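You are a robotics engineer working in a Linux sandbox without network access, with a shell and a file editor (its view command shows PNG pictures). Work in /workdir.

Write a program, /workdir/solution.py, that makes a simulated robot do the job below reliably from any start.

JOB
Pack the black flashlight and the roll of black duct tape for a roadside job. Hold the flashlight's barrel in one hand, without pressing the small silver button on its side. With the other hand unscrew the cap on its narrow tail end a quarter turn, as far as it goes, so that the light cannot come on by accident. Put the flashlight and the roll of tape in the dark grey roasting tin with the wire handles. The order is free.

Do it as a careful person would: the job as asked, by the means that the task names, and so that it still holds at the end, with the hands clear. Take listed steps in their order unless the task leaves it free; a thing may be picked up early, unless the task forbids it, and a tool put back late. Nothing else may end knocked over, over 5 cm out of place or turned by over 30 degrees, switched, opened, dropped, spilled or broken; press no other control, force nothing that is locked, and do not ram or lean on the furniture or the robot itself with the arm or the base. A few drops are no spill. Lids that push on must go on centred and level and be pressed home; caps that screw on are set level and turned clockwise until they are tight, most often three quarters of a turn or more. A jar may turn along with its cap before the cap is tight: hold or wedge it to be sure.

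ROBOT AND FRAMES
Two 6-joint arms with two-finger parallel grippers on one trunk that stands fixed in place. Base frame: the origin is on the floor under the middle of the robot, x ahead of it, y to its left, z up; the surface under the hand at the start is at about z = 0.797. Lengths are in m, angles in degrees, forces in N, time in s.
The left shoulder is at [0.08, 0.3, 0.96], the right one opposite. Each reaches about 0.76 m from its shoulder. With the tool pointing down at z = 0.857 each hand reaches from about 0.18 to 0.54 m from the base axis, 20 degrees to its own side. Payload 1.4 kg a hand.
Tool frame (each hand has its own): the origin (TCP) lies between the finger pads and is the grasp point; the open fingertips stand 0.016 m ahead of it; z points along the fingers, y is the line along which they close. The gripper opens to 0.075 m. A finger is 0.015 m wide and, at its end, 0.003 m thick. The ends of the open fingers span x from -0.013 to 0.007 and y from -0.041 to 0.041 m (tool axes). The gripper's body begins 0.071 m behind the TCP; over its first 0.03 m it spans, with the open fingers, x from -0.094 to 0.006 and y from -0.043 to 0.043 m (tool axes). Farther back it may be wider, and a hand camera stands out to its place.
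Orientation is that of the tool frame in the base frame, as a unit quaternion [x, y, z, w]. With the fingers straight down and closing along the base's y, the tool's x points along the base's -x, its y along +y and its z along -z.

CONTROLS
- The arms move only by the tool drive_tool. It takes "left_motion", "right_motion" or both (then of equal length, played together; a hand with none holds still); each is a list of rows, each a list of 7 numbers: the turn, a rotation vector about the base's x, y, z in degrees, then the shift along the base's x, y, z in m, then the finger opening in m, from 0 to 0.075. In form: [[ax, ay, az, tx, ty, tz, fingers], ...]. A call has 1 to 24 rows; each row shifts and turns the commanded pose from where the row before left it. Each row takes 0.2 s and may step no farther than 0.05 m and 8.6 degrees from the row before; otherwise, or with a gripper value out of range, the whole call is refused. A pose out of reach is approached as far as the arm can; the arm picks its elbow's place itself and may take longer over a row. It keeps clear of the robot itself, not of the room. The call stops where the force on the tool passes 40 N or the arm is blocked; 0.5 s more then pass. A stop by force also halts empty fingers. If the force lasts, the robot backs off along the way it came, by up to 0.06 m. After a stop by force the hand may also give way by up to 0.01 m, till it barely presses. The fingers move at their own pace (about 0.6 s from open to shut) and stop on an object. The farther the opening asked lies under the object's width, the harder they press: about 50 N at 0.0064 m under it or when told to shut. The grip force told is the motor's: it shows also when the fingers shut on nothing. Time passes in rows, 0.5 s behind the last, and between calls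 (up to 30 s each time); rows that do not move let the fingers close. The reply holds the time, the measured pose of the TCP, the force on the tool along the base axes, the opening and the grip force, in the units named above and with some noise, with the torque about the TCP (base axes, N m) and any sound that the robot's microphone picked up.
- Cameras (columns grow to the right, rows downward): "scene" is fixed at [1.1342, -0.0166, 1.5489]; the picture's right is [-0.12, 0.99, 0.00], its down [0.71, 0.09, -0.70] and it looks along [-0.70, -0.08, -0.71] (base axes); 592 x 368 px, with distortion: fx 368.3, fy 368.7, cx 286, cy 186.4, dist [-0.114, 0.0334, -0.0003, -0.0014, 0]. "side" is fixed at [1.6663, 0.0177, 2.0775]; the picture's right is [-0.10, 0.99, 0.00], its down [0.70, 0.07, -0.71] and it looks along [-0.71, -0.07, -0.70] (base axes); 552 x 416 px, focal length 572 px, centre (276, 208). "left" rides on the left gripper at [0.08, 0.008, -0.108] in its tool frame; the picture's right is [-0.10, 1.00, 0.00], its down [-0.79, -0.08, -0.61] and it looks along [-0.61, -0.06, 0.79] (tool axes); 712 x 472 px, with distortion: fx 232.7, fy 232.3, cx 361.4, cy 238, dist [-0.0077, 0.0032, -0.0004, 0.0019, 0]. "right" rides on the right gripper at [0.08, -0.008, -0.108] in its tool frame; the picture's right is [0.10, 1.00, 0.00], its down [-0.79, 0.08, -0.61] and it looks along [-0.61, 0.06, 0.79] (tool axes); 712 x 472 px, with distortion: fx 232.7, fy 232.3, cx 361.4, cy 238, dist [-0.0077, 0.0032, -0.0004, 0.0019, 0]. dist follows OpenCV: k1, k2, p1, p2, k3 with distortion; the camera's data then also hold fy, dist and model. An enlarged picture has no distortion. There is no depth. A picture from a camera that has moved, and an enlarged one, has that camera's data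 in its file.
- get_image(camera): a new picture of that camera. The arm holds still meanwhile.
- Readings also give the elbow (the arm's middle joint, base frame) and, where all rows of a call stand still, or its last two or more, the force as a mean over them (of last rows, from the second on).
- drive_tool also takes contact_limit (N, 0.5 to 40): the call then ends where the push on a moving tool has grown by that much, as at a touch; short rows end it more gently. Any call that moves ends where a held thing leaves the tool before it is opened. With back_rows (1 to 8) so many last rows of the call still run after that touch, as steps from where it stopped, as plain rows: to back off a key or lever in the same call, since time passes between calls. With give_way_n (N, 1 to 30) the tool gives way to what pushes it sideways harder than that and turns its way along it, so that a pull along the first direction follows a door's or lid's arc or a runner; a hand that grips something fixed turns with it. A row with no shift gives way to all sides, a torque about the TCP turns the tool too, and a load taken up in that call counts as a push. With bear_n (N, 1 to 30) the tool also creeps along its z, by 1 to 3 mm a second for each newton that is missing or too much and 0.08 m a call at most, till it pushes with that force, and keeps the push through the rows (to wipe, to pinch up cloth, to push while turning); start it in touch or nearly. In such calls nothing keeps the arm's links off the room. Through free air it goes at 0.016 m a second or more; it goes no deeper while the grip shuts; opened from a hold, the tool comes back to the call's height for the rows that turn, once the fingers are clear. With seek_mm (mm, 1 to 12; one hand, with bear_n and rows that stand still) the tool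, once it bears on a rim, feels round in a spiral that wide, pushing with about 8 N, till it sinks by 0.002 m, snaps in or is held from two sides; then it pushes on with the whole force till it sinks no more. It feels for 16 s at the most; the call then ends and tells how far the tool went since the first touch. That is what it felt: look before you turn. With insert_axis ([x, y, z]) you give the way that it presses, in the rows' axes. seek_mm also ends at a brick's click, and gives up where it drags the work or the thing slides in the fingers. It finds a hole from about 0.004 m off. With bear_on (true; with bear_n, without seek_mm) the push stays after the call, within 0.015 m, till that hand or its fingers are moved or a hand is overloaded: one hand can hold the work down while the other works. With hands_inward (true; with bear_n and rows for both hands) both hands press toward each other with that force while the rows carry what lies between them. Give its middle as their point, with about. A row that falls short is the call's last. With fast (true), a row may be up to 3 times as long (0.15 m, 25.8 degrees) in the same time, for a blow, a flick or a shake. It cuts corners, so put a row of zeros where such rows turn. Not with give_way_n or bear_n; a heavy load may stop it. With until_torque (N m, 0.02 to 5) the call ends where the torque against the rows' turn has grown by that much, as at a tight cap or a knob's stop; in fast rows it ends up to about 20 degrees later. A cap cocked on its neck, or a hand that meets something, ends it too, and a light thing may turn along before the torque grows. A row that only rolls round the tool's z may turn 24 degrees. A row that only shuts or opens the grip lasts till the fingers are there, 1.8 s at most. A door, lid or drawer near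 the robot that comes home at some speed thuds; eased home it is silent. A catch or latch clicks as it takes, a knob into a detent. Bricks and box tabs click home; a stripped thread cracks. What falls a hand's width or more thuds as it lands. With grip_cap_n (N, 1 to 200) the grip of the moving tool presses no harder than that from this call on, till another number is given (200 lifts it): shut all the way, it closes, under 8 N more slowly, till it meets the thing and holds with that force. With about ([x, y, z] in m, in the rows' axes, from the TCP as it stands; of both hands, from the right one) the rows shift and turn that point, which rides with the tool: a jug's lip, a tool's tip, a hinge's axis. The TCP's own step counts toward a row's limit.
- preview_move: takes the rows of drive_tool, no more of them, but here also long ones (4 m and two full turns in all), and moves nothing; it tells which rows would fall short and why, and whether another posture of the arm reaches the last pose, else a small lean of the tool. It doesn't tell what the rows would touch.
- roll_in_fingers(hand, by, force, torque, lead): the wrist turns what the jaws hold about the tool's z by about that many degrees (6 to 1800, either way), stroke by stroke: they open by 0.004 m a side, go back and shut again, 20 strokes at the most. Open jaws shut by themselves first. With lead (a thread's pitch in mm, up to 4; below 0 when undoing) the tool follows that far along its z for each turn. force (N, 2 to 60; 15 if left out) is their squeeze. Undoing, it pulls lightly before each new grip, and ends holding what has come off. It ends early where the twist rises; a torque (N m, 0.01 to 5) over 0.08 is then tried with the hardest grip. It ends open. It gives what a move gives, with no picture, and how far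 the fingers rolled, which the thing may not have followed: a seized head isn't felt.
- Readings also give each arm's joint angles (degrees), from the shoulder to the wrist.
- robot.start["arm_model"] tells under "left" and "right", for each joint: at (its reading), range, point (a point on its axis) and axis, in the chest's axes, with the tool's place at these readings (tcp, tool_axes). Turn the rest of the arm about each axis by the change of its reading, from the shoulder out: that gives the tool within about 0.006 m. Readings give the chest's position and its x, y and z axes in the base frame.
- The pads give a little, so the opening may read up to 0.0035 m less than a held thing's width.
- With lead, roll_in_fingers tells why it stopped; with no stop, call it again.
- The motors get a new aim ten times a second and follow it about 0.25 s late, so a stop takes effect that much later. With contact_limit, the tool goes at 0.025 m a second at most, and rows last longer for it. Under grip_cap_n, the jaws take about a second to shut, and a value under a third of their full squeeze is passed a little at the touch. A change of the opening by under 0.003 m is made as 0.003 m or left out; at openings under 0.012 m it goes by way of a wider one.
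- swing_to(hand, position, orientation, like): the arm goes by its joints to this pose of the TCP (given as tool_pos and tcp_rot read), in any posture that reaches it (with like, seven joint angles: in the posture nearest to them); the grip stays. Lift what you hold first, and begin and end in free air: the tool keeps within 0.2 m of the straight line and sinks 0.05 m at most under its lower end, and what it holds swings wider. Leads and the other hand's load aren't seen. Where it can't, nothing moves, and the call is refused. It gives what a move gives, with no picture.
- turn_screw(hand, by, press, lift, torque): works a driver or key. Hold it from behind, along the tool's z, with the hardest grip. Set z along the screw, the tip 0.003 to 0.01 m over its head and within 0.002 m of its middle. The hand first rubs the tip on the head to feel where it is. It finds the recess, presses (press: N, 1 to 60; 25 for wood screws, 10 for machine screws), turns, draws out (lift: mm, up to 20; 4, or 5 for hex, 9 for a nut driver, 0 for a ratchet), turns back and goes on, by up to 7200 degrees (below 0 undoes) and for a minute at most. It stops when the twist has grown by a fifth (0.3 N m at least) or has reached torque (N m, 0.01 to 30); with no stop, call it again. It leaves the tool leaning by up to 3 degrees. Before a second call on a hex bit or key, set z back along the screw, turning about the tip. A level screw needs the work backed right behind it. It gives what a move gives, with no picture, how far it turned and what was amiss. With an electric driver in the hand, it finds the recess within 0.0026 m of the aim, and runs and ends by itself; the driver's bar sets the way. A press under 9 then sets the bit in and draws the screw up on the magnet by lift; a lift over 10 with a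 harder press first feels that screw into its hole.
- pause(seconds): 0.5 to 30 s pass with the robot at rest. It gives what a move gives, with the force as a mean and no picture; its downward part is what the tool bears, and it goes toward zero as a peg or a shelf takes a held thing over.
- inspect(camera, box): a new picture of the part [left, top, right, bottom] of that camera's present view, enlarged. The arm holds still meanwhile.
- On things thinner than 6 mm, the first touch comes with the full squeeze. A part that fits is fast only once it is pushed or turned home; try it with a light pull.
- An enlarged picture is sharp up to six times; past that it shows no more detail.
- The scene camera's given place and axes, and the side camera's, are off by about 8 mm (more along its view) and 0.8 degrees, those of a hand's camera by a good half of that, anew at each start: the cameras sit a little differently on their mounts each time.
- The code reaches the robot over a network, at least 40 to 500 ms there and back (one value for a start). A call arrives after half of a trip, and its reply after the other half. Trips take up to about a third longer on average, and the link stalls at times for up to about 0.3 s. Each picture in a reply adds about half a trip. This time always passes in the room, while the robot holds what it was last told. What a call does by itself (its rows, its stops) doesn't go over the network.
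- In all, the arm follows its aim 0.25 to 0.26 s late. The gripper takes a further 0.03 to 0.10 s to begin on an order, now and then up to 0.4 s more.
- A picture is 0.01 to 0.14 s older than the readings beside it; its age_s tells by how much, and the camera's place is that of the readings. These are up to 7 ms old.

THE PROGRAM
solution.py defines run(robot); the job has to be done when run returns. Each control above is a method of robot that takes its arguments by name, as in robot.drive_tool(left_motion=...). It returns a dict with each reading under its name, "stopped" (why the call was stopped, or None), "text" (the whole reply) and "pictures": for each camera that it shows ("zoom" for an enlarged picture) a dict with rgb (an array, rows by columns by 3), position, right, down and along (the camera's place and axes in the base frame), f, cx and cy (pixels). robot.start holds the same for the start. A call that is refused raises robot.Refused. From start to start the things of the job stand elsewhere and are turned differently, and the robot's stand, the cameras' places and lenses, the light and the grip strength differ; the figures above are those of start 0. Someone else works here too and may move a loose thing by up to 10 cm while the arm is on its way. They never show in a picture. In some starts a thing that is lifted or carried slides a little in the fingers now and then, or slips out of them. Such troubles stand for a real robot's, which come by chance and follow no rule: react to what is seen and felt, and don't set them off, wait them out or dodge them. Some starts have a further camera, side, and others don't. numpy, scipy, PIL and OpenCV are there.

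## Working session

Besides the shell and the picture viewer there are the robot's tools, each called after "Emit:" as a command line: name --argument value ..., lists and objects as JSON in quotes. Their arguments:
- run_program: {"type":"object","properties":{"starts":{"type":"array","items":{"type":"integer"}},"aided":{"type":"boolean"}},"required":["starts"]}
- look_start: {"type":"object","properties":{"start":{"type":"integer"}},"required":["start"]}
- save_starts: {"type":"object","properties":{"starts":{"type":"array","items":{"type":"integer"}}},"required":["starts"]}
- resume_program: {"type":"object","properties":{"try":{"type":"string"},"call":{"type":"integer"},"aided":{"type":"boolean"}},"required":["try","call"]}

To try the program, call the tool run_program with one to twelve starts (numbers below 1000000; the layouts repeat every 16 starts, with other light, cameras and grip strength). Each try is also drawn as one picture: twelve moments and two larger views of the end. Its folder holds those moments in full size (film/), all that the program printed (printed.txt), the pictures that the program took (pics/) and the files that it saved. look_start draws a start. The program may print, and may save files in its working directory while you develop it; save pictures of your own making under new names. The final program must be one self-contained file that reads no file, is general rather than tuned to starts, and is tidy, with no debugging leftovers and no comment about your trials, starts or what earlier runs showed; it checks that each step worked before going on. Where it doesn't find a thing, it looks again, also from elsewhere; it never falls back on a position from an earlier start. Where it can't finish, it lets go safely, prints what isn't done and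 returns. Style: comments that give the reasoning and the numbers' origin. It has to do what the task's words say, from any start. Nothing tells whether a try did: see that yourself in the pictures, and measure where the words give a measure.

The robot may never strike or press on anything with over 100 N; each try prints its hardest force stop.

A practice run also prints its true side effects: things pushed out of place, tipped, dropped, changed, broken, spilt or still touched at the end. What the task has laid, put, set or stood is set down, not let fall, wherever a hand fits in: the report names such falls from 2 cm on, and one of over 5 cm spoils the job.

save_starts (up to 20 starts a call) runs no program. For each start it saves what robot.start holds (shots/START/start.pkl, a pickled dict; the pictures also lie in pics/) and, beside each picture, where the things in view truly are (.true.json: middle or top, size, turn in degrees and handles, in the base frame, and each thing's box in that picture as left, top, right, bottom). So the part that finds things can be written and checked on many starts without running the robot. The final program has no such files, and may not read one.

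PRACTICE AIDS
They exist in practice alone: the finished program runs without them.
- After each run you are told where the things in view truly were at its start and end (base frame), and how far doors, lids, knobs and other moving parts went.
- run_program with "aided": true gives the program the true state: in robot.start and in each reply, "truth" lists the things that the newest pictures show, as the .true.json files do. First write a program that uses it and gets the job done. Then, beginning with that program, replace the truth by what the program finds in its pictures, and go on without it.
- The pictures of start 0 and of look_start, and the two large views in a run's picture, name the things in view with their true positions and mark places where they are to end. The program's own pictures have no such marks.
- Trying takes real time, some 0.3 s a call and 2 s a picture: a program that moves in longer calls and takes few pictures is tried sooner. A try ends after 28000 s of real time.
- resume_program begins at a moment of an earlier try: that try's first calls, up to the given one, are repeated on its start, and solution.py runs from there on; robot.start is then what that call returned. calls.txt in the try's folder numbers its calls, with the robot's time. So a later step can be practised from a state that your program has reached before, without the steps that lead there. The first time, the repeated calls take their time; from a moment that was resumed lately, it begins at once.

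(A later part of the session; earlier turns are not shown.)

Emit:
run_program --starts '[16,17,19,20,25,29,30,28]' --aided true

```text
start 16: the program ran to its end; ended at 38 s after 29 calls; force stops 0; side effects: none; picture: runs/008_start16/film.png
truly, at the start (base frame, m): flashlight middle [0.472, 0.138, 0.814], turned 45.0 degrees; lockout tail cap middle [0.416, 0.194, 0.81], turned to 0.0 degrees (shut 0.0, open 90.0); roasting tin middle [0.485, -0.226, 0.822], turned 76.0 degrees; duct tape roll middle [0.751, 0.114, 0.824], turned -76.0 degrees; flashlight button middle [0.485, 0.125, 0.831], slid to -0.0 (shut 0.0, open 0.002); near left captive bolt middle [0.742, -0.327, 0.847], slid to -0.0 (shut 0.0, open 0.01); steel parts dish middle [0.74, 0.36, 0.818], turned -90.0 degrees; port gasket middle [0.781, -0.388, 0.869], turned -90.0 degrees; rail bolt middle [0.77, -0.447, 0.853], turned -90.0 degrees; trim clip tool middle [0.786, -0.052, 0.813], turned -90.0 degrees; universal joint middle [0.805, -0.272, 0.807], turned 57.0 degrees; swivel drive middle [0.814, -0.286, 0.807], turned to 0.0 degrees (shut -10.0, open 115.0); sponge middle [0.71, 0.58, 0.813]; pliers handle middle [0.811, -0.216, 0.805], turned to -0.0 degrees (shut 0.0, open 22.0); hose pliers middle [0.822, -0.198, 0.805], turned -90.0 degrees; port gasket middle [0.834, -0.338, 0.869], turned -90.0 degrees
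truly, at the end (base frame, m): flashlight middle [0.472, 0.138, 0.814], turned 45.0 degrees; lockout tail cap middle [0.416, 0.194, 0.81], turned to 0.0 degrees (shut 0.0, open 90.0); roasting tin middle [0.485, -0.226, 0.822], turned 76.0 degrees; duct tape roll middle [0.751, 0.114, 0.824], turned -76.0 degrees; flashlight button middle [0.485, 0.125, 0.831], slid to -0.0 (shut 0.0, open 0.002); trim clip tool middle [0.786, -0.052, 0.813], turned -90.0 degrees; steel parts dish middle [0.74, 0.36, 0.818], turned -90.0 degrees; sponge middle [0.71, 0.58, 0.813]; 13 mm hex socket middle [0.857, -0.067, 0.813], turned 110.0 degrees; star-drive screw middle [0.842, -0.129, 0.806], turned -163.0 degrees; star-drive screw middle [0.853, -0.112, 0.806], turned -152.0 degrees; rusty hex screw middle [0.849, -0.139, 0.806], turned -172.0 degrees; hose pliers middle [0.822, -0.198, 0.805], turned -90.0 degrees
truly, parts that move: lockout tail cap turns from 0 (shut) to 90 (open) degrees: 0 at the start, 0 to 0 on the way, 0 at the end; flashlight button slides from 0 (shut) to 2 (open) mm: -0 at the start, -0 to -0 on the way, -0 at the end; near left captive bolt slides from 0 (shut) to 10 (open) mm: -0 at the start, -0 to -0 on the way, -0 at the end; swivel drive turns from -10 (shut) to 115 (open) degrees: 0 at the start, 0 to 0 on the way, 0 at the end; pliers handle turns from 0 (shut) to 22 (open) degrees: -0 at the start, -0 to -0 on the way, -0 at the end; near third captive bolt slides from 0 (shut) to 10 (open) mm: -0 at the start, -0 to -0 on the way, -0 at the end; far left captive bolt slides from 0 (shut) to 10 (open) mm: -0 at the start, -0 to -0 on the way, -0 at the end; near second captive bolt slides from 0 (shut) to 10 (open) mm: -0 at the start, -0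 to -0 on the way, -0 at the end
#1 1s L 4x d[ 0.  0. 60.] r[  0. -10.   1.] -> [0.399  0.2971 0.9439] q [ 0. 16. 94. 61. 90.  0.] F [ 1. -0.  0.] T [-0.01, -0.03, 0.0] w 0.075 0  
#2 4s L 10x d[-69.  262.9  46.1] r[ 2. -5. 45.] -> [0.3292 0.5578 0.9922] q [-44.  17.  81.  66.  90.   1.] F [-2. -3. -2.] T [0.02, -0.01, -0.02] w 0.075 0  
#3 6s R 4x d[ 0.  0. 60.] r[  0. -10.   0.] -> [ 0.3962 -0.3027  0.9406] q [-0. 15. 95. 60. 90. -0.] F [4. 0. 1.] T [0.04, 0.04, -0.01] w 0.075 0  
#4 8s R 10x d[ -66.2 -257.3   49.4] r[ -2.  -5. -45.] -> [ 0.3327 -0.5558  0.9945] q [-43.  18.  80.  66.  90.   1.] F [-4.  6. -5.] T [-0.02, -0.02, -0.01] w 0.075 0  
#11 13s L 15x d[ 128.7 -405.9  -92.2] r[ -0.   6. -89.] -> [0.4571 0.1563 0.9017] q [ 21.  36.  75.  60.  86. -23.] F [-7.  4. -1.] T [0.03, -0.08, 0.06] w 0.075 0  
#13 14s L 4x d[  0.8  -4.2 -51.7] r[-0. -0. -1.] -> [0.4608 0.1502 0.8544] q [ 21.  38.  81.  51.  86. -23.] F [-3.  2.  2.] T [0.01, 0.06, 0.03] w 0.075 0  
#16 16s L 4x d[-2.9  1.9 55.6] r[ 0.  1. -0.] -> [0.4543 0.154  0.8959] q [ 21.  37.  74.  62.  86. -24.] F [-5.  0. -2.] T [0.0, -0.02, 0.09] w 0.075 0  
#17 19s L 9x d[180.8  -8.8  54.1] r[-18. -33.  29.] -> [0.6311 0.1395 0.9606] q [16. 43. 59. 32. 90. -1.] F [-5.  1. -1.] T [0.03, 0.07, -0.06] w 0.0 39  
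#19 21s L 6x d[ 90.9 -17.7 -55.6] r[ -4. -12.   1.] -> [0.7265 0.1227 0.9074] q [15. 63. 43. 15. 90.  0.] F [-12.   3.  -1.] T [0.01, -0.06, 0.02] w 0.0 39  
#21 24s L 10x d[-226.5  127.3   72.6] r[ 4. 29. 14.] -> [0.5031 0.2501 0.9717] q [ 7. 21. 84. 46. 94.  6.] F [ 7. -2.  1.] T [0.0, -0.06, -0.02] w 0.0746 0  
#22 27s L 13x d[-173.1  309.9   18.3] r[-6. 13. 45.] -> [0.3281 0.5617 0.9934] q [-44.  18.  80.  67.  90.   1.] F [-5. -7. -4.] T [0.06, -0.04, 0.06] w 0.0746 0  
#23 30s R 13x d[152.3 331.2 -55.2] r[-3. -8. 54.] -> [ 0.4811 -0.2327  0.9411] q [ 9. 21. 89. 45. 90.  0.] F [-1. -1. -0.] T [-0.03, 0.02, -0.05] w 0.075 0  
#25 33s R 9x d[  3.9   6.7 -51.1] r[-5.  9. 41.] -> [ 0.4886 -0.2251  0.8922] q [ 10.  34.  80.  54.  81. -39.] F [-5. -1.  0.] T [-0.02, -0.02, -0.02] w 0.075 0  
#27 35s R 8x d[-3.6 -0.9 47.8] r[  5.  -9. -40.] -> [ 0.4831 -0.2231  0.9311] q [10. 23. 88. 45. 89. -0.] F [8. 1. 2.] T [-0.05, 0.06, 0.06] w 0.075 0  
#28 38s R 11x d[-13.1 303.1 -11.1] r[ 1. -4. 32.] -> [0.473  0.0779 0.929 ] q [42. 53. 42. 56. 90.  0.] F [-11. -11.  -4.] T [0.06, -0.06, 0.0] w 0.075 0

start 17: the program ran to its end; ended at 38 s after 29 calls; force stops 0; side effects: none; picture: runs/008_start17/film.png
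truly, at the start (base frame, m): flashlight middle [0.472, 0.038, 0.814], turned 45.0 degrees; lockout tail cap middle [0.416, 0.094, 0.81], turned to -0.0 degrees (shut 0.0, open 90.0); roasting tin middle [0.448, -0.249, 0.822], turned 93.0 degrees; duct tape roll middle [0.739, 0.024, 0.824], turned -24.0 degrees; flashlight button middle [0.485, 0.025, 0.831], slid to -0.0 (shut 0.0, open 0.002); steel parts dish middle [0.74, 0.26, 0.818], turned -90.0 degrees; near left captive bolt middle [0.742, -0.427, 0.847], slid to -0.0 (shut 0.0, open 0.01); trim clip tool middle [0.786, -0.152, 0.813], turned -90.0 degrees; sponge middle [0.71, 0.48, 0.813]; universal joint middle [0.805, -0.372, 0.807], turned 57.0 degrees; pliers handle middle [0.811, -0.316, 0.805], turned to -0.0 degrees (shut 0.0, open 22.0); hose pliers middle [0.822, -0.298, 0.805], turned -90.0 degrees; port gasket middle [0.781, -0.488, 0.869], turned -90.0 degrees; near second captive bolt middle [0.734, -0.568, 0.842], slid to -0.0 (shut 0.0, open 0.01); swivel drive middle [0.814, -0.386, 0.807], turned to 0.0 degrees (shut -10.0, open 115.0); rail bolt middle [0.77, -0.547, 0.853], turned -90.0 degrees
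truly, at the end (base frame, m): flashlight middle [0.472, 0.038, 0.814], turned 45.0 degrees; lockout tail cap middle [0.416, 0.094, 0.81], turned to -0.0 degrees (shut 0.0, open 90.0); roasting tin middle [0.448, -0.249, 0.822], turned 93.0 degrees; duct tape roll middle [0.739, 0.024, 0.824], turned -24.0 degrees; flashlight button middle [0.485, 0.025, 0.831], slid to -0.0 (shut 0.0, open 0.002); steel parts dish middle [0.74, 0.26, 0.818], turned -90.0 degrees; trim clip tool middle [0.786, -0.152, 0.813], turned -90.0 degrees; sponge middle [0.71, 0.48, 0.813]; wire brush middle [0.875, 0.26, 0.817], turned -86.0 degrees
truly, parts that move: lockout tail cap turns from 0 (shut) to 90 (open) degrees: -0 at the start, -0 to -0 on the way, -0 at the end; flashlight button slides from 0 (shut) to 2 (open) mm: -0 at the start, -0 to -0 on the way, -0 at the end; near left captive bolt slides from 0 (shut) to 10 (open) mm: -0 at the start, -0 to -0 on the way, -0 at the end; pliers handle turns from 0 (shut) to 22 (open) degrees: -0 at the start, -0 to -0 on the way, -0 at the end; near second captive bolt slides from 0 (shut) to 10 (open) mm: -0 at the start, -0 to -0 on the way, -0 at the end; swivel drive turns from -10 (shut) to 115 (open) degrees: 0 at the start, 0 to 0 on the way, 0 at the end; far left captive bolt slides from 0 (shut) to 10 (open) mm: -0 at the start, -0 to -0 on the way, -0 at the end
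#1 1s L 4x d[ 0.  0. 60.] r[ -0. -11.   0.] -> [0.3959 0.2978 0.9476] q [ 0. 15. 94. 62. 90.  0.] F [ 6. -0.  0.] T [-0.01, -0.03, 0.03] w 0.075 0  
#2 4s L 10x d[-65.9 262.2  42.4] r[ 2. -5. 45.] -> [0.3281 0.5574 0.9939] q [-44.  17.  81.  66.  90.   1.] F [-2. -4. -2.] T [0.07, -0.02, 0.0] w 0.075 0  
#3 6s R 4x d[ 0.  0. 60.] r[  0. -10.   0.] -> [ 0.3989 -0.3032  0.9421] q [-0. 16. 95. 60. 90. -0.] F [4. 1. 0.] T [-0.05, -0.04, 0.0] w 0.075 0  
#4 8s R 10x d[ -68.9 -256.8   47.9] r[ -2.  -5. -45.] -> [ 0.3267 -0.5583  0.9934] q [-44.  17.  81.  66.  90.   0.] F [-5.  5. -4.] T [0.01, 0.0, 0.03] w 0.075 0  
#11 13s L 18x d[ 130.1 -506.2  -93.4] r[ -0.   5. -90.] -> [0.4559 0.0566 0.9015] q [ 32.  48.  54.  68.  88. -12.] F [-9.  5. -1.] T [-0.02, -0.04, 0.04] w 0.075 0  
#13 15s L 4x d[  2.   -4.5 -51.5] r[-0. -0. -1.] -> [0.4623 0.0508 0.8556] q [ 32.  50.  60.  59.  88. -13.] F [1. 1. 1.] T [0.1, 0.04, 0.02] w 0.075 0  
#16 17s L 4x d[-4.4  1.3 54.4] r[ 0.  0. -0.] -> [0.454  0.0546 0.8949] q [ 32.  50.  53.  70.  88. -13.] F [-6.  3. -3.] T [0.0, -0.08, 0.08] w 0.075 0  
#17 19s L 9x d[173.8  14.6  55.1] r[-20. -31.  22.] -> [0.6249 0.0642 0.9567] q [23. 49. 49. 36. 90. -0.] F [ 1. -1.  0.] T [0.01, 0.11, -0.04] w 0.0 40  
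#19 21s L 5x d[ 86.3 -28.9 -51.7] r[ -5. -11.   1.] -> [0.7115 0.0349 0.903 ] q [22. 75. 20. 28. 90.  0.] F [-6.  2.  0.] T [-0.01, 0.0, -0.08] w 0.0 40  
#21 24s L 11x d[-211.5  215.1   77. ] r[ 5. 27. 22.] -> [0.5017 0.2505 0.9738] q [ 7. 20. 84. 46. 94.  6.] F [-2. -1. -4.] T [-0.04, -0.08, 0.05] w 0.0746 0  
#22 27s L 13x d[-171.7  309.5   16.2] r[-6. 13. 45.] -> [0.3311 0.5595 0.9997] q [-44.  18.  79.  67.  90.   2.] F [-3. -3. -2.] T [0.06, -0.02, 0.07] w 0.0746 0  
#23 30s R 12x d[121.  310.2 -53.9] r[-3. -9. 52.] -> [ 0.4444 -0.2511  0.9384] q [  7.  13. 100.  42.  90.   0.] F [-7. -1. -2.] T [0.02, 0.07, 0.03] w 0.075 0  
#25 33s R 8x d[  3.6   2.1 -48.4] r[-5.  9. 41.] -> [ 0.4515 -0.2483  0.8906] q [  8.  25.  93.  49.  81. -39.] F [-6. -1. -2.] T [-0.06, -0.09, -0.05] w 0.075 0  
#27 35s R 8x d[-3.5 -0.7 49.4] r[  5.  -9. -40.] -> [ 0.4487 -0.247   0.9368] q [ 7. 14. 99. 43. 89. -1.] F [5. 2. 1.] T [0.06, 0.06, 0.03] w 0.075 0  
#28 38s R 12x d[ 21.3 327.  -16.8] r[ 1. -4. 34.] -> [0.4713 0.0767 0.927 ] q [43. 52. 44. 55. 91.  0.] F [-10. -10.  -4.] T [0.07, -0.05, -0.01] w 0.075 0

start 19: the program ran to its end; ended at 46 s after 29 calls; force stops 0; side effects: none; picture: runs/008_start19/film.png
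truly, at the start (base frame, m): flashlight middle [0.522, 0.188, 0.814], turned 45.0 degrees; lockout tail cap middle [0.466, 0.244, 0.81], turned to 0.0 degrees (shut 0.0, open 90.0); roasting tin middle [0.504, -0.13, 0.822], turned 93.0 degrees; duct tape roll middle [0.72, 0.1, 0.824], turned -90.0 degrees; near left captive bolt middle [0.792, -0.277, 0.847], slid to -0.0 (shut 0.0, open 0.01); near second captive bolt middle [0.784, -0.418, 0.842], slid to -0.0 (shut 0.0, open 0.01); steel parts dish middle [0.79, 0.41, 0.818], turned -90.0 degrees; port gasket middle [0.831, -0.338, 0.869], turned -90.0 degrees
truly, at the end (base frame, m): flashlight middle [0.522, 0.188, 0.814], turned 45.0 degrees; lockout tail cap middle [0.466, 0.244, 0.81], turned to 0.0 degrees (shut 0.0, open 90.0); roasting tin middle [0.504, -0.13, 0.822], turned 93.0 degrees; duct tape roll middle [0.72, 0.1, 0.824], turned -90.0 degrees; flashlight button middle [0.535, 0.175, 0.831], slid to -0.0 (shut 0.0, open 0.002); trim clip tool middle [0.836, -0.002, 0.813], turned -90.0 degrees
truly, parts that move: lockout tail cap turns from 0 (shut) to 90 (open) degrees: 0 at the start, 0 to 0 on the way, 0 at the end; near left captive bolt slides from 0 (shut) to 10 (open) mm: -0 at the start, -0 to -0 on the way, -0 at the end; near second captive bolt slides from 0 (shut) to 10 (open) mm: -0 at the start, -0 to -0 on the way, -0 at the end; flashlight button slides from 0 (shut) to 2 (open) mm: -0 at the start, -0 to -0 on the way, -0 at the end; pliers handle turns from 0 (shut) to 22 (open) degrees: -0 at the start, -0 to -0 on the way, -0 at the end; swivel drive turns from -10 (shut) to 115 (open) degrees: 0 at the start, 0 to 0 on the way, 0 at the end; far left captive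 bolt slides from 0 (shut) to 10 (open) mm: -0 at the start, -0 to -0 on the way, -0 at the end
#1 2s L 4x d[ 0.  0. 60.] r[ -1. -10.   1.] -> [0.3999 0.2982 0.9421] q [ 0. 16. 94. 60. 90.  0.] F [ 5. -1.  1.] T [0.05, -0.02, 0.01] w 0.0749 0  
#2 4s L 10x d[-69.9 261.8  47.9] r[ 2. -5. 45.] -> [0.3286 0.5586 0.9945] q [-44.  18.  80.  67.  90.   1.] F [-4. -5. -4.] T [0.04, -0.03, -0.02] w 0.0749 0  
#3 6s R 4x d[ 0.  0. 60.] r[  0. -10.  -0.] -> [ 0.3984 -0.3001  0.9416] q [ 0. 16. 94. 60. 90. -0.] F [ 3.  0. -0.] T [-0.02, -0.04, -0.03] w 0.0749 0  
#4 9s R 10x d[ -68.4 -259.9   48.4] r[ -2.  -5. -45.] -> [ 0.3288 -0.5584  0.9937] q [-44.  18.  80.  66.  90.   1.] F [-4.  4. -4.] T [0.02, 0.02, 0.04] w 0.0749 0  
#11 16s L 15x d[ 179.3 -356.8  -94.7] r[ -1.   6. -90.] -> [0.5085 0.2064 0.9021] q [ 13.  45.  59.  67.  85. -31.] F [ 1.  1. -0.] T [-0.03, 0.05, 0.03] w 0.0749 0  
#13 18s L 4x d[ -0.6  -4.3 -52.1] r[-0.  0. -1.] -> [0.5091 0.2026 0.8537] q [ 13.  46.  67.  58.  85. -32.] F [1. 0. 1.] T [-0.02, 0.02, 0.0] w 0.0749 0  
#16 21s L 4x d[-1.2 -0.5 56.3] r[0. 0. 0.] -> [0.5054 0.2022 0.898 ] q [ 13.  46.  58.  69.  85. -32.] F [-2.  0. -3.] T [0.02, -0.06, -0.04] w 0.0749 0  
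#17 24s L 9x d[ 99.8 -67.4  52. ] r[-18. -32.  27.] -> [0.6067 0.1352 0.9473] q [17. 38. 70. 28. 90. -0.] F [ 8. -2.  1.] T [0.07, 0.13, -0.05] w 0.0 41  
#19 26s L 5x d[ 84.6 -26.5 -42.3] r[ -4. -13.   0.] -> [0.6886 0.1082 0.9165] q [17. 51. 63.  6. 90.  0.] F [-11.   4.   0.] T [0.08, 0.07, -0.01] w 0.0 42  
#21 29s L 9x d[-188.6  141.8   63.5] r[ 4. 29. 16.] -> [0.5049 0.2463 0.9716] q [ 8. 21. 84. 46. 94.  6.] F [ 8. -1.  1.] T [0.04, -0.04, -0.05] w 0.0746 0  
#22 33s L 13x d[-174.9  313.7   18.4] r[-5. 13. 46.] -> [0.3282 0.5602 0.9951] q [-44.  18.  80.  67.  90.   1.] F [-1. -2. -1.] T [0.05, 0.0, 0.03] w 0.0746 0  
#23 37s R 16x d[175.  429.4 -54.3] r[-2. -9. 66.] -> [ 0.5035 -0.1341  0.9409] q [21. 32. 73. 50. 90.  0.] F [-7. -4. -3.] T [0.0, -0.05, -0.06] w 0.0749 0  
#25 40s R 8x d[  0.5   4.1 -50.9] r[-6.  8. 40.] -> [ 0.5055 -0.1291  0.8909] q [ 21.  46.  60.  63.  81. -39.] F [-12.  -4.  -2.] T [-0.02, -0.07, -0.03] w 0.0749 0  
#27 43s R 8x d[-1.5 -0.9 49.1] r[  7.  -8. -39.] -> [ 0.5039 -0.1281  0.9317] q [21. 34. 72. 50. 89. -1.] F [6. 1. 1.] T [0.0, 0.06, 0.03] w 0.0749 0  
#28 45s R 9x d[-33.9 208.1 -11.7] r[ 2. -4. 21.] -> [0.4705 0.0777 0.9289] q [43. 52. 43. 56. 90.  0.] F [-3. -3. -1.] T [-0.02, -0.02, -0.03] w 0.0749 0

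start 20: the program ran to its end; ended at 42 s after 29 calls; force stops 0; side effects: none; picture: runs/008_start20/film.png
truly, at the start (base frame, m): flashlight middle [0.472, 0.138, 0.814], turned 45.0 degrees; lockout tail cap middle [0.416, 0.194, 0.81], turned to -0.0 degrees (shut 0.0, open 90.0); roasting tin middle [0.469, -0.286, 0.822], turned 108.0 degrees; duct tape roll middle [0.678, 0.104, 0.824], turned 98.0 degrees; flashlight button middle [0.485, 0.125, 0.831], slid to -0.0 (shut 0.0, open 0.002); near left captive bolt middle [0.742, -0.327, 0.847], slid to -0.0 (shut 0.0, open 0.01); steel parts dish middle [0.74, 0.36, 0.818], turned -90.0 degrees; near second captive bolt middle [0.734, -0.468, 0.842], slid to -0.0 (shut 0.0, open 0.01); port gasket middle [0.781, -0.388, 0.869], turned -90.0 degrees; rail bolt middle [0.77, -0.447, 0.853], turned -90.0 degrees; trim clip tool middle [0.786, -0.052, 0.813], turned -90.0 degrees; universal joint middle [0.805, -0.272, 0.807], turned 57.0 degrees; swivel drive middle [0.814, -0.286, 0.807], turned to 0.0 degrees (shut -10.0, open 115.0); pliers handle middle [0.811, -0.216, 0.805], turned to -0.0 degrees (shut 0.0, open 22.0); sponge middle [0.71, 0.58, 0.813]; hose pliers middle [0.822, -0.198, 0.805], turned -90.0 degrees
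truly, at the end (base frame, m): flashlight middle [0.472, 0.138, 0.814], turned 45.0 degrees; lockout tail cap middle [0.416, 0.194, 0.81], turned to -0.0 degrees (shut 0.0, open 90.0); roasting tin middle [0.469, -0.286, 0.822], turned 108.0 degrees; duct tape roll middle [0.678, 0.104, 0.824], turned 98.0 degrees; flashlight button middle [0.485, 0.125, 0.831], slid to -0.0 (shut 0.0, open 0.002); trim clip tool middle [0.786, -0.052, 0.813], turned -90.0 degrees; steel parts dish middle [0.74, 0.36, 0.818], turned -90.0 degrees; 13 mm hex socket middle [0.857, -0.067, 0.813], turned 110.0 degrees; sponge middle [0.71, 0.58, 0.813]; star-drive screw middle [0.842, -0.129, 0.806], turned -163.0 degrees; star-drive screw middle [0.853, -0.112, 0.806], turned -152.0 degrees; rusty hex screw middle [0.849, -0.139, 0.806], turned -172.0 degrees; hose pliers middle [0.822, -0.198, 0.805], turned -90.0 degrees
truly, parts that move: lockout tail cap turns from 0 (shut) to 90 (open) degrees: -0 at the start, -0 to -0 on the way, -0 at the end; flashlight button slides from 0 (shut) to 2 (open) mm: -0 at the start, -0 to -0 on the way, -0 at the end; near left captive bolt slides from 0 (shut) to 10 (open) mm: -0 at the start, -0 to -0 on the way, -0 at the end; near second captive bolt slides from 0 (shut) to 10 (open) mm: -0 at the start, -0 to -0 on the way, -0 at the end; swivel drive turns from -10 (shut) to 115 (open) degrees: 0 at the start, 0 to 0 on the way, 0 at the end; pliers handle turns from 0 (shut) to 22 (open) degrees: -0 at the start, -0 to -0 on the way, -0 at the end; near third captive bolt slides from 0 (shut) to 10 (open) mm: -0 at the start, -0 to -0 on the way, -0 at the end; far left captive bolt slides from 0 (shut) to 10 (open) mm: -0 at the start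, -0 to -0 on the way, -0 at the end
#1 2s L 4x d[ 0.  0. 60.] r[ -1. -11.   1.] -> [0.3952 0.3    0.9475] q [ 0. 15. 94. 61. 90. -0.] F [ 4. -1. -0.] T [0.0, -0.06, -0.04] w 0.0749 0  
#2 4s L 10x d[-65.2 260.   42.5] r[ 2. -5. 45.] -> [0.3289 0.558  0.9942] q [-44.  17.  81.  66.  90.   1.] F [ 0. -1.  0.] T [0.0, 0.03, 0.05] w 0.0749 0  
#3 6s R 4x d[ 0.  0. 60.] r[  0. -10.  -0.] -> [ 0.4002 -0.3003  0.9411] q [ 0. 16. 94. 60. 90. -0.] F [5. 1. 0.] T [-0.01, 0.04, -0.02] w 0.0749 0  
#4 8s R 10x d[ -70.2 -259.7   48.9] r[ -2.  -5. -45.] -> [ 0.3283 -0.5577  0.9939] q [-44.  17.  81.  66.  90.   1.] F [2. 0. 1.] T [0.04, 0.04, 0.03] w 0.0749 0  
#11 14s L 15x d[ 129.  -406.1  -94.2] r[ -0.   6. -90.] -> [0.4562 0.1561 0.9032] q [ 21.  36.  74.  61.  86. -23.] F [-10.   4.  -2.] T [0.07, -0.05, 0.0] w 0.0749 0  
#13 16s L 4x d[  1.7  -4.  -53.2] r[-0. -0. -1.] -> [0.4605 0.1513 0.8543] q [ 21.  38.  81.  51.  86. -24.] F [0. 0. 2.] T [0.03, 0.0, 0.02] w 0.0749 0  
#16 19s L 4x d[-2.6  0.8 55.7] r[ 0.  0. -0.] -> [0.4549 0.1539 0.894 ] q [ 21.  37.  74.  61.  86. -24.] F [-2.  1. -3.] T [0.0, -0.08, -0.02] w 0.0749 0  
#17 21s L 9x d[108.7 -13.6  56. ] r[-18. -32.  26.] -> [0.5655 0.1354 0.9527] q [18. 28. 85. 22. 90. -1.] F [ 4. -2.  1.] T [0.07, 0.07, -0.01] w 0.0 40  
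#19 23s L 5x d[ 83.9 -22.3 -47.7] r[ -4. -12.   1.] -> [0.6452 0.1139 0.9141] q [18. 41. 81. -1. 90.  0.] F [-9.  2. -0.] T [0.09, 0.04, -0.03] w 0.0 40  
#21 26s L 8x d[-145.2  136.1   65.9] r[ 4. 28. 17.] -> [0.5037 0.25   0.9684] q [ 7. 21. 84. 45. 94.  6.] F [ 4. -2. -0.] T [-0.07, -0.02, 0.04] w 0.0749 0  
#22 29s L 13x d[-173.7  310.    21.6] r[-6. 13. 45.] -> [0.3303 0.5592 0.998 ] q [-44.  18.  80.  67.  91.   2.] F [-6. -6. -4.] T [0.04, -0.09, -0.06] w 0.0749 0  
#23 32s R 11x d[140.5 272.3 -53.6] r[-4. -8. 47.] -> [ 0.4644 -0.2894  0.9405] q [ 2. 17. 95. 44. 90.  0.] F [-4. -1. -2.] T [-0.01, 0.03, -0.06] w 0.0749 0  
#25 35s R 8x d[  4.6   3.4 -50.5] r[-3.  9. 40.] -> [ 0.4724 -0.2842  0.8913] q [  2.  29.  88.  51.  80. -39.] F [-1.  0.  0.] T [0.02, 0.0, -0.04] w 0.0749 0  
#27 38s R 8x d[-3.4 -1.8 48.7] r[  3.  -9. -40.] -> [ 0.4699 -0.2845  0.9336] q [ 2. 18. 95. 43. 89. -0.] F [ 7. -0.  1.] T [0.04, 0.05, 0.06] w 0.0749 0  
#28 41s R 13x d[  0.1 364.5 -13.6] r[ 1. -4. 40.] -> [0.4724 0.0781 0.9289] q [43. 53. 41. 57. 91.  0.] F [-10.  -9.  -4.] T [0.03, -0.15, -0.06] w 0.0749 0

start 25: the program ran to its end; ended at 40 s after 29 calls; force stops 0; side effects: none; picture: runs/008_start25/film.png
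truly, at the start (base frame, m): flashlight middle [0.522, 0.188, 0.814], turned 45.0 degrees; lockout tail cap middle [0.466, 0.244, 0.81], turned to 0.0 degrees (shut 0.0, open 90.0); roasting tin middle [0.524, -0.213, 0.822], turned -175.0 degrees; duct tape roll middle [0.782, 0.193, 0.824], turned 97.0 degrees; near left captive bolt middle [0.792, -0.277, 0.847], slid to -0.0 (shut 0.0, open 0.01); near second captive bolt middle [0.784, -0.418, 0.842], slid to -0.0 (shut 0.0, open 0.01); steel parts dish middle [0.79, 0.41, 0.818], turned -90.0 degrees; rail bolt middle [0.82, -0.397, 0.853], turned -90.0 degrees; port gasket middle [0.831, -0.338, 0.869], turned -90.0 degrees
truly, at the end (base frame, m): flashlight middle [0.522, 0.188, 0.814], turned 45.0 degrees; lockout tail cap middle [0.466, 0.244, 0.81], turned to 0.0 degrees (shut 0.0, open 90.0); roasting tin middle [0.524, -0.213, 0.822], turned -175.0 degrees; duct tape roll middle [0.782, 0.193, 0.824], turned 97.0 degrees; flashlight button middle [0.535, 0.175, 0.831], slid to -0.0 (shut 0.0, open 0.002); trim clip tool middle [0.836, -0.002, 0.813], turned -90.0 degrees
truly, parts that move: lockout tail cap turns from 0 (shut) to 90 (open) degrees: 0 at the start, 0 to 0 on the way, 0 at the end; near left captive bolt slides from 0 (shut) to 10 (open) mm: -0 at the start, -0 to -0 on the way, -0 at the end; near second captive bolt slides from 0 (shut) to 10 (open) mm: -0 at the start, -0 to -0 on the way, -0 at the end; flashlight button slides from 0 (shut) to 2 (open) mm: -0 at the start, -0 to -0 on the way, -0 at the end; swivel drive turns from -10 (shut) to 115 (open) degrees: 0 at the start, 0 to 0 on the way, 0 at the end; pliers handle turns from 0 (shut) to 22 (open) degrees: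 -0 at the start, -0 to -0 on the way, -0 at the end; far left captive bolt slides from 0 (shut) to 10 (open) mm: -0 at the start, -0 to -0 on the way, -0 at the end
#1 1s L 4x d[ 0.  0. 60.] r[  0. -10.   1.] -> [0.4004 0.298  0.942 ] q [ 0. 16. 94. 60. 90. -0.] F [ 0.  0. -1.] T [-0.03, -0.06, -0.04] w 0.075 0  
#2 4s L 10x d[-70.4 262.   48. ] r[ 2. -5. 45.] -> [0.3285 0.558  0.9946] q [-44.  17.  81.  66.  90.   1.] F [-4. -5. -3.] T [0.01, -0.06, -0.03] w 0.075 0  
#3 6s R 4x d[ 0.  0. 60.] r[  0. -10.   0.] -> [ 0.3987 -0.3027  0.9424] q [-0. 15. 95. 60. 90. -0.] F [ 4. -2.  0.] T [-0.03, 0.01, 0.02] w 0.075 0  
#4 8s R 10x d[ -68.7 -257.3   47.6] r[ -2.  -5. -45.] -> [ 0.3268 -0.5578  0.9927] q [-44.  17.  81.  66.  90.   0.] F [-2.  2. -2.] T [-0.02, 0.03, 0.0] w 0.075 0  
#11 13s L 15x d[ 179.3 -356.1  -94.7] r[ -0.   6. -90.] -> [0.5089 0.2061 0.9008] q [ 13.  45.  60.  67.  85. -31.] F [-12.   3.  -2.] T [0.02, -0.03, 0.01] w 0.075 0  
#13 15s L 4x d[ -1.   -4.  -50.8] r[-0.  1. -1.] -> [0.5107 0.2014 0.8547] q [ 13.  47.  67.  58.  85. -31.] F [ 2. -0.  1.] T [0.06, 0.04, 0.06] w 0.075 0  
#16 17s L 4x d[-2.8  0.7 55.3] r[ 0.  0. -0.] -> [0.5036 0.2027 0.8935] q [ 13.  46.  59.  68.  85. -31.] F [-2.  1. -2.] T [0.01, -0.06, 0.01] w 0.075 0  
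#17 20s L 10x d[159.7   7.9  56.5] r[-16. -35.  35.] -> [0.661  0.2049 0.9634] q [ 9. 48. 49. 37. 90. -1.] F [-5.  0.  0.] T [0.02, 0.1, -0.07] w 0.0 42  
#19 22s L 6x d[ 91.3  -7.5 -58.4] r[ -2. -12.   1.] -> [0.7516 0.1983 0.9031] q [ 8. 68. 33. 20. 90.  0.] F [-16.   2.  -2.] T [0.03, -0.12, -0.02] w 0.0 42  
#21 24s L 10x d[-251.6   51.7   76.9] r[ 2. 28.  8.] -> [0.5084 0.2503 0.9771] q [ 7. 22. 82. 46. 93.  6.] F [ 7. -2.  2.] T [-0.05, -0.02, -0.08] w 0.0749 0  
#22 28s L 13x d[-178.4  309.7   12.9] r[-5. 14. 45.] -> [0.3244 0.5609 0.99  ] q [-44.  18.  81.  67.  91.   1.] F [-5. -3. -2.] T [0.07, 0.01, 0.08] w 0.0749 0  
#23 31s R 14x d[197.  345.5 -53.1] r[-3. -9. 55.] -> [ 0.5235 -0.2159  0.9414] q [10. 32. 74. 50. 90.  1.] F [-10.  -2.  -2.] T [-0.01, -0.01, -0.03] w 0.075 0  
#25 34s R 9x d[  0.5   2.9 -51.4] r[-5.  9. 41.] -> [ 0.525  -0.2127  0.8907] q [ 11.  44.  62.  62.  81. -39.] F [-12.  -2.  -2.] T [-0.02, -0.08, -0.1] w 0.075 0  
#27 36s R 8x d[-1.  -0.3 49.3] r[  5.  -9. -40.] -> [ 0.5247 -0.21    0.9311] q [11. 33. 74. 49. 89. -1.] F [4. 1. 1.] T [0.02, 0.03, 0.0] w 0.075 0  
#28 39s R 11x d[-54.7 290.  -11.1] r[ 1. -3. 31.] -> [0.4702 0.0785 0.9298] q [43. 53. 40. 57. 90.  1.] F [-12. -12.  -3.] T [0.07, -0.03, -0.01] w 0.075 0

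start 29: the program ran to its end; ended at 42 s after 29 calls; force stops 0; side effects: none; picture: runs/008_start29/film.png
truly, at the start (base frame, m): flashlight middle [0.472, 0.038, 0.814], turned 45.0 degrees; lockout tail cap middle [0.416, 0.094, 0.81], turned to -0.0 degrees (shut 0.0, open 90.0); roasting tin middle [0.468, -0.313, 0.822], turned -94.0 degrees; duct tape roll middle [0.751, 0.013, 0.824], turned 71.0 degrees; flashlight button middle [0.485, 0.025, 0.831], slid to -0.0 (shut 0.0, open 0.002); steel parts dish middle [0.74, 0.26, 0.818], turned -90.0 degrees; trim clip tool middle [0.786, -0.152, 0.813], turned -90.0 degrees; sponge middle [0.71, 0.48, 0.813]; near left captive bolt middle [0.742, -0.427, 0.847], slid to -0.0 (shut 0.0, open 0.01); universal joint middle [0.805, -0.372, 0.807], turned 57.0 degrees; pliers handle middle [0.811, -0.316, 0.805], turned to -0.0 degrees (shut 0.0, open 22.0); hose pliers middle [0.822, -0.298, 0.805], turned -90.0 degrees; port gasket middle [0.781, -0.488, 0.869], turned -90.0 degrees; swivel drive middle [0.814, -0.386, 0.807], turned to 0.0 degrees (shut -10.0, open 115.0); near second captive bolt middle [0.734, -0.568, 0.842], slid to -0.0 (shut 0.0, open 0.01); rail bolt middle [0.77, -0.547, 0.853], turned -90.0 degrees
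truly, at the end (base frame, m): flashlight middle [0.472, 0.038, 0.814], turned 45.0 degrees; lockout tail cap middle [0.416, 0.094, 0.81], turned to -0.0 degrees (shut 0.0, open 90.0); roasting tin middle [0.468, -0.313, 0.822], turned -94.0 degrees; duct tape roll middle [0.751, 0.013, 0.824], turned 71.0 degrees; flashlight button middle [0.485, 0.025, 0.831], slid to -0.0 (shut 0.0, open 0.002); steel parts dish middle [0.74, 0.26, 0.818], turned -90.0 degrees; trim clip tool middle [0.786, -0.152, 0.813], turned -90.0 degrees; sponge middle [0.71, 0.48, 0.813]; wire brush middle [0.875, 0.26, 0.817], turned -86.0 degrees
truly, parts that move: lockout tail cap turns from 0 (shut) to 90 (open) degrees: -0 at the start, -0 to -0 on the way, -0 at the end; flashlight button slides from 0 (shut) to 2 (open) mm: -0 at the start, -0 to -0 on the way, -0 at the end; near left captive bolt slides from 0 (shut) to 10 (open) mm: -0 at the start, -0 to -0 on the way, -0 at the end; pliers handle turns from 0 (shut) to 22 (open) degrees: -0 at the start, -0 to -0 on the way, -0 at the end; swivel drive turns from -10 (shut) to 115 (open) degrees: 0 at the start, 0 to 0 on the way, 0 at the end; near second captive bolt slides from 0 (shut) to 10 (open) mm: -0 at the start, -0 to -0 on the way, -0 at the end; far left captive bolt slides from 0 (shut) to 10 (open) mm: -0 at the start, -0 to -0 on the way, -0 at the end
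#1 2s L 4x d[ 0.  0. 60.] r[ -1. -10.   1.] -> [0.4    0.2995 0.9423] q [ 0. 16. 94. 60. 90. -0.] F [ 1.  0. -1.] T [-0.01, -0.04, 0.05] w 0.0751 0  
#2 4s L 10x d[-70.  260.5  47.7] r[ 2. -5. 45.] -> [0.3268 0.5595 0.9936] q [-44.  18.  80.  67.  90.   1.] F [-4. -4. -3.] T [0.01, 0.0, -0.02] w 0.0751 0  
#3 6s R 4x d[ 0.  0. 60.] r[  0. -10.  -0.] -> [ 0.3989 -0.2991  0.9419] q [ 0. 16. 95. 60. 90.  0.] F [ 4. -1.  0.] T [-0.07, -0.07, 0.05] w 0.0751 0  
#4 8s R 10x d[ -68.9 -260.9   48.1] r[ -2.  -5. -45.] -> [ 0.3267 -0.5572  0.9929] q [-44.  17.  81.  66.  90.   1.] F [ 1. -0.  0.] T [-0.05, 0.1, -0.07] w 0.0751 0  
#11 15s L 18x d[ 131.  -507.5  -93.8] r[ -0.   5. -90.] -> [0.459  0.0559 0.9026] q [ 32.  48.  53.  69.  88. -12.] F [-10.   7.  -4.] T [-0.03, -0.05, 0.06] w 0.0751 0  
#13 17s L 4x d[ -1.1  -3.8 -52.6] r[ 0.  0. -1.] -> [0.4599 0.049  0.8541] q [ 32.  50.  61.  59.  88. -12.] F [-6.  4.  1.] T [-0.02, -0.05, 0.04] w 0.0751 0  
#16 19s L 4x d[-2.   3.1 55.9] r[0. 0. 0.] -> [0.454  0.0543 0.895 ] q [ 32.  50.  52.  70.  88. -13.] F [ 6. -4. -1.] T [-0.02, 0.01, 0.07] w 0.0751 0  
#17 21s L 9x d[186.2   4.7  55. ] r[-20. -31.  22.] -> [0.6389 0.0531 0.9615] q [23. 58. 32. 44. 90. -0.] F [-10.   5.  -2.] T [0.0, -0.01, -0.03] w 0.0 38  
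#19 24s L 5x d[ 72.2 -23.5 -56.5] r[ -5. -11.   1.] -> [0.7114 0.0294 0.9091] q [23. 75. 20. 27. 90.  0.] F [ 4. -1. -1.] T [0.07, 0.05, -0.06] w 0.0 38  
#21 27s L 11x d[-211.4  220.6   70.9] r[ 5. 28. 22.] -> [0.5057 0.2506 0.9688] q [ 7. 22. 84. 46. 93.  6.] F [ 6. -1.  1.] T [0.02, -0.03, -0.01] w 0.0749 0  
#22 30s L 13x d[-175.7  309.4   21.2] r[-5. 13. 45.] -> [0.3244 0.5635 0.9939] q [-45.  18.  80.  67.  90.   1.] F [-4. -5. -3.] T [0.04, -0.01, 0.07] w 0.0749 0  
#23 33s R 11x d[141.3 244.9 -53.2] r[-4. -8. 43.] -> [ 0.4652 -0.3161  0.9393] q [-2. 17. 95. 44. 90.  0.] F [0. 0. 0.] T [0.01, 0.08, -0.1] w 0.0751 0  
#25 36s R 8x d[  2.8   3.1 -49.3] r[-3.  9. 41.] -> [ 0.4717 -0.3137  0.8923] q [ -2.  29.  87.  52.  80. -39.] F [-6. -1. -1.] T [-0.05, -0.01, -0.02] w 0.0751 0  
#27 38s R 8x d[-3.7  0.7 47.7] r[  3. -10. -40.] -> [ 0.4681 -0.3115  0.935 ] q [-2. 18. 95. 43. 90. -1.] F [ 3.  0. -0.] T [0.04, -0.02, 0.08] w 0.0751 0  
#28 42s R 14x d[  1.9 391.5 -15. ] r[ 1. -4. 44.] -> [0.4737 0.0781 0.9288] q [42. 53. 41. 56. 90.  0.] F [-8. -8. -2.] T [0.04, -0.05, -0.05] w 0.0751 0

start 30: the program ran to its end; ended at 43 s after 29 calls; force stops 0; side effects: none; picture: runs/008_start30/film.png
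truly, at the start (base frame, m): flashlight middle [0.522, 0.188, 0.814], turned 45.0 degrees; lockout tail cap middle [0.466, 0.244, 0.81], turned to 0.0 degrees (shut 0.0, open 90.0); roasting tin middle [0.518, -0.033, 0.822], turned 176.0 degrees; duct tape roll middle [0.755, 0.165, 0.824], turned 71.0 degrees; flashlight button middle [0.535, 0.175, 0.831], slid to -0.0 (shut 0.0, open 0.002); near left captive bolt middle [0.792, -0.277, 0.847], slid to -0.0 (shut 0.0, open 0.01); steel parts dish middle [0.79, 0.41, 0.818], turned -90.0 degrees; port gasket middle [0.831, -0.338, 0.869], turned -90.0 degrees
truly, at the end (base frame, m): flashlight middle [0.522, 0.188, 0.814], turned 45.0 degrees; lockout tail cap middle [0.466, 0.244, 0.81], turned to 0.0 degrees (shut 0.0, open 90.0); roasting tin middle [0.518, -0.033, 0.822], turned 176.0 degrees; duct tape roll middle [0.755, 0.165, 0.824], turned 71.0 degrees; flashlight button middle [0.535, 0.175, 0.831], slid to -0.0 (shut 0.0, open 0.002); trim clip tool middle [0.836, -0.002, 0.813], turned -90.0 degrees
truly, parts that move: lockout tail cap turns from 0 (shut) to 90 (open) degrees: 0 at the start, 0 to 0 on the way, 0 at the end; flashlight button slides from 0 (shut) to 2 (open) mm: -0 at the start, -0 to -0 on the way, -0 at the end; near left captive bolt slides from 0 (shut) to 10 (open) mm: -0 at the start, -0 to -0 on the way, -0 at the end; pliers handle turns from 0 (shut) to 22 (open) degrees: -0 at the start, -0 to -0 on the way, -0 at the end
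 60.] r[ 0. -9.  0.] -> [0.4009 0.3013 0.943 ] q [-0. 16. 94. 60. 90. -0.] F [8. 0. 1.] T [-0.03, 0.05, 0.02] w 0.075 0  
#2 4s L 10x d[-70.9 258.7  47. ] r[ 2. -5. 45.] -> [0.3288 0.5568 0.9941] q [-44.  17.  80.  66.  90.   1.] F [-4. -4. -3.] T [0.02, -0.06, -0.03] w 0.075 0  
#3 6s R 4x d[ 0.  0. 60.] r[ -0. -10.  -1.] -> [ 0.3983 -0.2967  0.9409] q [ 0. 16. 94. 60. 90.  0.] F [ 7. -1.  1.] T [0.07, 0.01, 0.02] w 0.075 0  
#4 9s R 10x d[ -68.3 -263.3   49.1] r[ -2.  -5. -45.] -> [ 0.3288 -0.5588  0.9945] q [-44.  18.  80.  66.  90.   1.] F [-5.  4. -3.] T [0.0, 0.04, 0.05] w 0.075 0  
#11 15s L 15x d[ 179.1 -354.9  -94.2] r[ -1.   6. -89.] -> [0.5084 0.206  0.9021] q [ 13.  44.  60.  67.  85. -31.] F [-6.  2. -1.] T [0.05, -0.02, 0.05] w 0.075 0  
#13 17s L 4x d[ -0.5  -3.9 -52.1] r[-0.  1. -1.] -> [0.5079 0.2021 0.852 ] q [ 13.  47.  67.  58.  85. -31.] F [-10.   3.  -1.] T [-0.03, -0.04, 0.01] w 0.075 0  
#16 20s L 4x d[-0.  0. 58.] r[-0. -0. -0.] -> [0.5057 0.202  0.9004] q [ 13.  46.  57.  69.  85. -31.] F [-9.  2. -2.] T [0.03, -0.03, 0.0] w 0.075 0  
#17 23s L 10x d[131.5 -14.2  49.6] r[-16. -33.  32.] -> [0.6383 0.1836 0.9466] q [11. 43. 62. 30. 90. -0.] F [ 4. -1.  0.] T [-0.01, 0.01, -0.07] w 0.0 37  
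#19 25s L 5x d[ 87.2 -12.9 -41.6] r[ -3. -13.   1.] -> [0.7241 0.171  0.9186] q [11. 57. 52. 12. 90.  0.] F [-11.   2.   1.] T [0.04, 0.04, 0.02] w 0.0 37  
#21 28s L 10x d[-224.1   79.    61.4] r[ 3. 29. 10.] -> [0.5047 0.2485 0.9691] q [ 7. 21. 84. 45. 93.  6.] F [ 1. -0. -0.] T [-0.04, -0.06, -0.05] w 0.0747 0  
#22 31s L 13x d[-174.7  311.5   20.9] r[-5. 13. 45.] -> [0.3276 0.5622 0.9954] q [-44.  18.  80.  67.  90.   1.] F [-4. -5. -3.] T [0.03, -0.03, 0.0] w 0.0747 0  
#23 36s R 19x d[188.8 526.5 -54.9] r[-1. -8. 75.] -> [ 0.519  -0.0353  0.9415] q [30. 49. 45. 61. 90.  1.] F [-12.  -8.  -4.] T [0.02, -0.04, 0.04] w 0.075 0  
#25 38s R 9x d[ -1.    2.3 -51.5] r[-8.  8. 41.] -> [ 0.518  -0.0342  0.9089] q [ 30.  67.  16.  80.  84. -24.] F [-3. -2.  0.] T [-0.01, -0.05, -0.02] w 0.075 0  ["right hand out of reach, approached as far as the arm can: row 6 (row 6: the arm can't take that pose from this posture; short by 0.003 m and 3.0 degrees)"]
#27 41s R 6x d[ 0.   1.2 31.1] r[  6.  -5. -25.] -> [ 0.5163 -0.0326  0.9275] q [30. 51. 44. 62. 89. -0.] F [2. 1. 0.] T [-0.08, 0.02, 0.06] w 0.075 0  
#28 43s R 6x d[-46.3 112.6  -7.5] r[ 2. -4. 12.] -> [0.47   0.0792 0.9319] q [43. 53. 41. 57. 90.  0.] F [-6. -6. -3.] T [0.02, 0.0, 0.06] w 0.075 0

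start 28: the program ran to its end; ended at 35 s after 29 calls; force stops 0; side effects: none; picture: runs/008_start28/film.png
truly, at the start (base frame, m): flashlight middle [0.522, 0.238, 0.814], turned 45.0 degrees; lockout tail cap middle [0.466, 0.294, 0.81], turned to -0.0 degrees (shut 0.0, open 90.0); roasting tin middle [0.521, -0.101, 0.822], turned -179.0 degrees; duct tape roll middle [0.72, 0.15, 0.824], turned -90.0 degrees; near second captive bolt middle [0.784, -0.368, 0.842], slid to -0.0 (shut 0.0, open 0.01); near left captive bolt middle [0.792, -0.227, 0.847], slid to -0.0 (shut 0.0, open 0.01); rail bolt middle [0.82, -0.347, 0.853], turned -90.0 degrees; steel parts dish middle [0.79, 0.46, 0.818], turned -90.0 degrees; port gasket middle [0.831, -0.288, 0.869], turned -90.0 degrees
truly, at the end (base frame, m): flashlight middle [0.522, 0.238, 0.814], turned 45.0 degrees; lockout tail cap middle [0.466, 0.294, 0.81], turned to -0.0 degrees (shut 0.0, open 90.0); roasting tin middle [0.521, -0.101, 0.822], turned -179.0 degrees; duct tape roll middle [0.72, 0.15, 0.824], turned -90.0 degrees; flashlight button middle [0.535, 0.225, 0.831], slid to -0.0 (shut 0.0, open 0.002); trim clip tool middle [0.836, 0.048, 0.813], turned -90.0 degrees; near left captive bolt middle [0.792, -0.227, 0.847], slid to -0.0 (shut 0.0, open 0.01); hose pliers middle [0.872, -0.098, 0.805], turned -90.0 degrees; pliers handle middle [0.861, -0.116, 0.805], turned to -0.0 degrees (shut 0.0, open 22.0); star-drive screw middle [0.892, -0.029, 0.806], turned -163.0 degrees; 13 mm hex socket middle [0.907, 0.033, 0.813], turned 110.0 degrees
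truly, parts that move: lockout tail cap turns from 0 (shut) to 90 (open) degrees: -0 at the start, -0 to -0 on the way, -0 at the end; near second captive bolt slides from 0 (shut) to 10 (open) mm: -0 at the start, -0 to -0 on the way, -0 at the end; near left captive bolt slides from 0 (shut) to 10 (open) mm: -0 at the start, -0 to -0 on the way, -0 at the end; flashlight button slides from 0 (shut) to 2 (open) mm: -0 at the start, -0 to -0 on the way, -0 at the end; pliers handle turns from 0 (shut) to 22 (open) degrees: -0 at the start, -0 to -0 on the way, -0 at the end; swivel drive turns from -10 (shut) to 115 (open) degrees: 0 at the start, 0 to 0 on the way, 0 at the end; far left captive bolt slides from 0 (shut) to 10 (open) mm: -0 at the start, -0 to -0 on the way, -0 at the end; swivel block turns from -40 (shut) to 40 (open) degrees: -0 at the start, -0 to -0 on the way, -0 at the end
#1 1s L 4x d[ 0.  0. 60.] r[ -0. -10.  -0.] -> [0.4001 0.3033 0.9436] q [-0. 16. 94. 60. 90. -0.] F [ 3. -0.  0.] T [0.03, -0.07, 0.02] w 0.0749 0  
#2 4s L 10x d[-70.1 256.7  46.4] r[ 2. -5. 45.] -> [0.3279 0.5588 0.9934] q [-44.  18.  80.  67.  90.   0.] F [-6. -5. -4.] T [0.08, -0.01, -0.03] w 0.0749 0  
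#3 5s R 4x d[ 0.  0. 60.] r[  0. -10.  -0.] -> [ 0.4    -0.3012  0.9412] q [-0. 16. 94. 60. 90. -0.] F [ 1.  1. -1.] T [0.01, -0.05, -0.02] w 0.0749 0  
#4 8s R 10x d[ -70.  -258.8   48.8] r[ -2.  -5. -45.] -> [ 0.331  -0.5575  0.9961] q [-44.  18.  80.  67.  90.   1.] F [-5.  6. -3.] T [-0.05, -0.03, 0.01] w 0.0749 0  
#11 12s L 15x d[ 180.  -306.9  -93.6] r[ -0.   6. -89.] -> [0.5084 0.2556 0.901 ] q [  7.  42.  63.  66.  84. -37.] F [-10.   1.  -2.] T [-0.01, -0.08, 0.06] w 0.0749 0  
#13 13s L 4x d[ -0.5  -3.5 -51. ] r[-0.  0. -1.] -> [0.5088 0.2503 0.8515] q [  8.  45.  71.  56.  84. -37.] F [-9.  2.  1.] T [-0.04, -0.03, 0.06] w 0.0749 0  
#16 15s L 4x d[-0.9  1.8 58.5] r[-0.  0. -0.] -> [0.5048 0.2521 0.8974] q [  7.  44.  62.  68.  84. -37.] F [ 2. -0. -2.] T [0.05, -0.03, 0.06] w 0.0749 0  
#17 17s L 9x d[ 98.2 -75.5  52.6] r[-17. -34.  30.] -> [0.6044 0.1773 0.9505] q [13. 34. 75. 25. 90. -1.] F [ 6. -1.  0.] T [0.0, 0.1, -0.07] w 0.0 45  
#19 19s L 5x d[ 86.3 -20.7 -45.5] r[ -4. -13.   0.] -> [0.6879 0.1573 0.9178] q [13. 48. 69.  4. 90.  0.] F [-10.   2.   1.] T [0.07, 0.08, -0.02] w 0.0 45  
#21 21s L 9x d[-187.9   92.7   62.2] r[ 3. 29. 12.] -> [0.5062 0.2451 0.9713] q [ 8. 21. 84. 45. 93.  6.] F [ 6. -1.  1.] T [0.05, -0.09, -0.01] w 0.0746 0  
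#22 24s L 13x d[-176.2  314.9   18.7] r[-5. 14. 46.] -> [0.3264 0.5605 0.995 ] q [-44.  18.  80.  67.  91.   2.] F [-3. -3. -2.] T [0.07, -0.04, 0.04] w 0.0746 0  
#23 28s R 17x d[190.  457.2 -56.2] r[-2. -9. 68.] -> [ 0.5192 -0.1053  0.9411] q [23. 39. 63. 54. 90.  1.] F [-9. -4. -3.] T [0.03, -0.11, -0.03] w 0.0749 0  
#25 31s R 9x d[  1.8   4.3 -51.1] r[-7.  8. 41.] -> [ 0.5234 -0.099   0.8915] q [ 24.  56.  42.  71.  81. -39.] F [4. 2. 2.] T [-0.05, 0.01, -0.03] w 0.0749 0  
#27 33s R 8x d[-2.4 -2.  48.5] r[  7.  -8. -40.] -> [ 0.5177 -0.0993  0.9287] q [23. 41. 62. 54. 89. -1.] F [9. 4. 2.] T [0.02, 0.03, 0.07] w 0.0749 0  
#28 35s R 8x d[-47.7 179.3  -8.7] r[ 2. -4. 18.] -> [0.4719 0.0771 0.9324] q [42. 52. 43. 56. 90.  1.] F [-8. -9. -4.] T [0.04, -0.07, -0.05] w 0.0749 0
```

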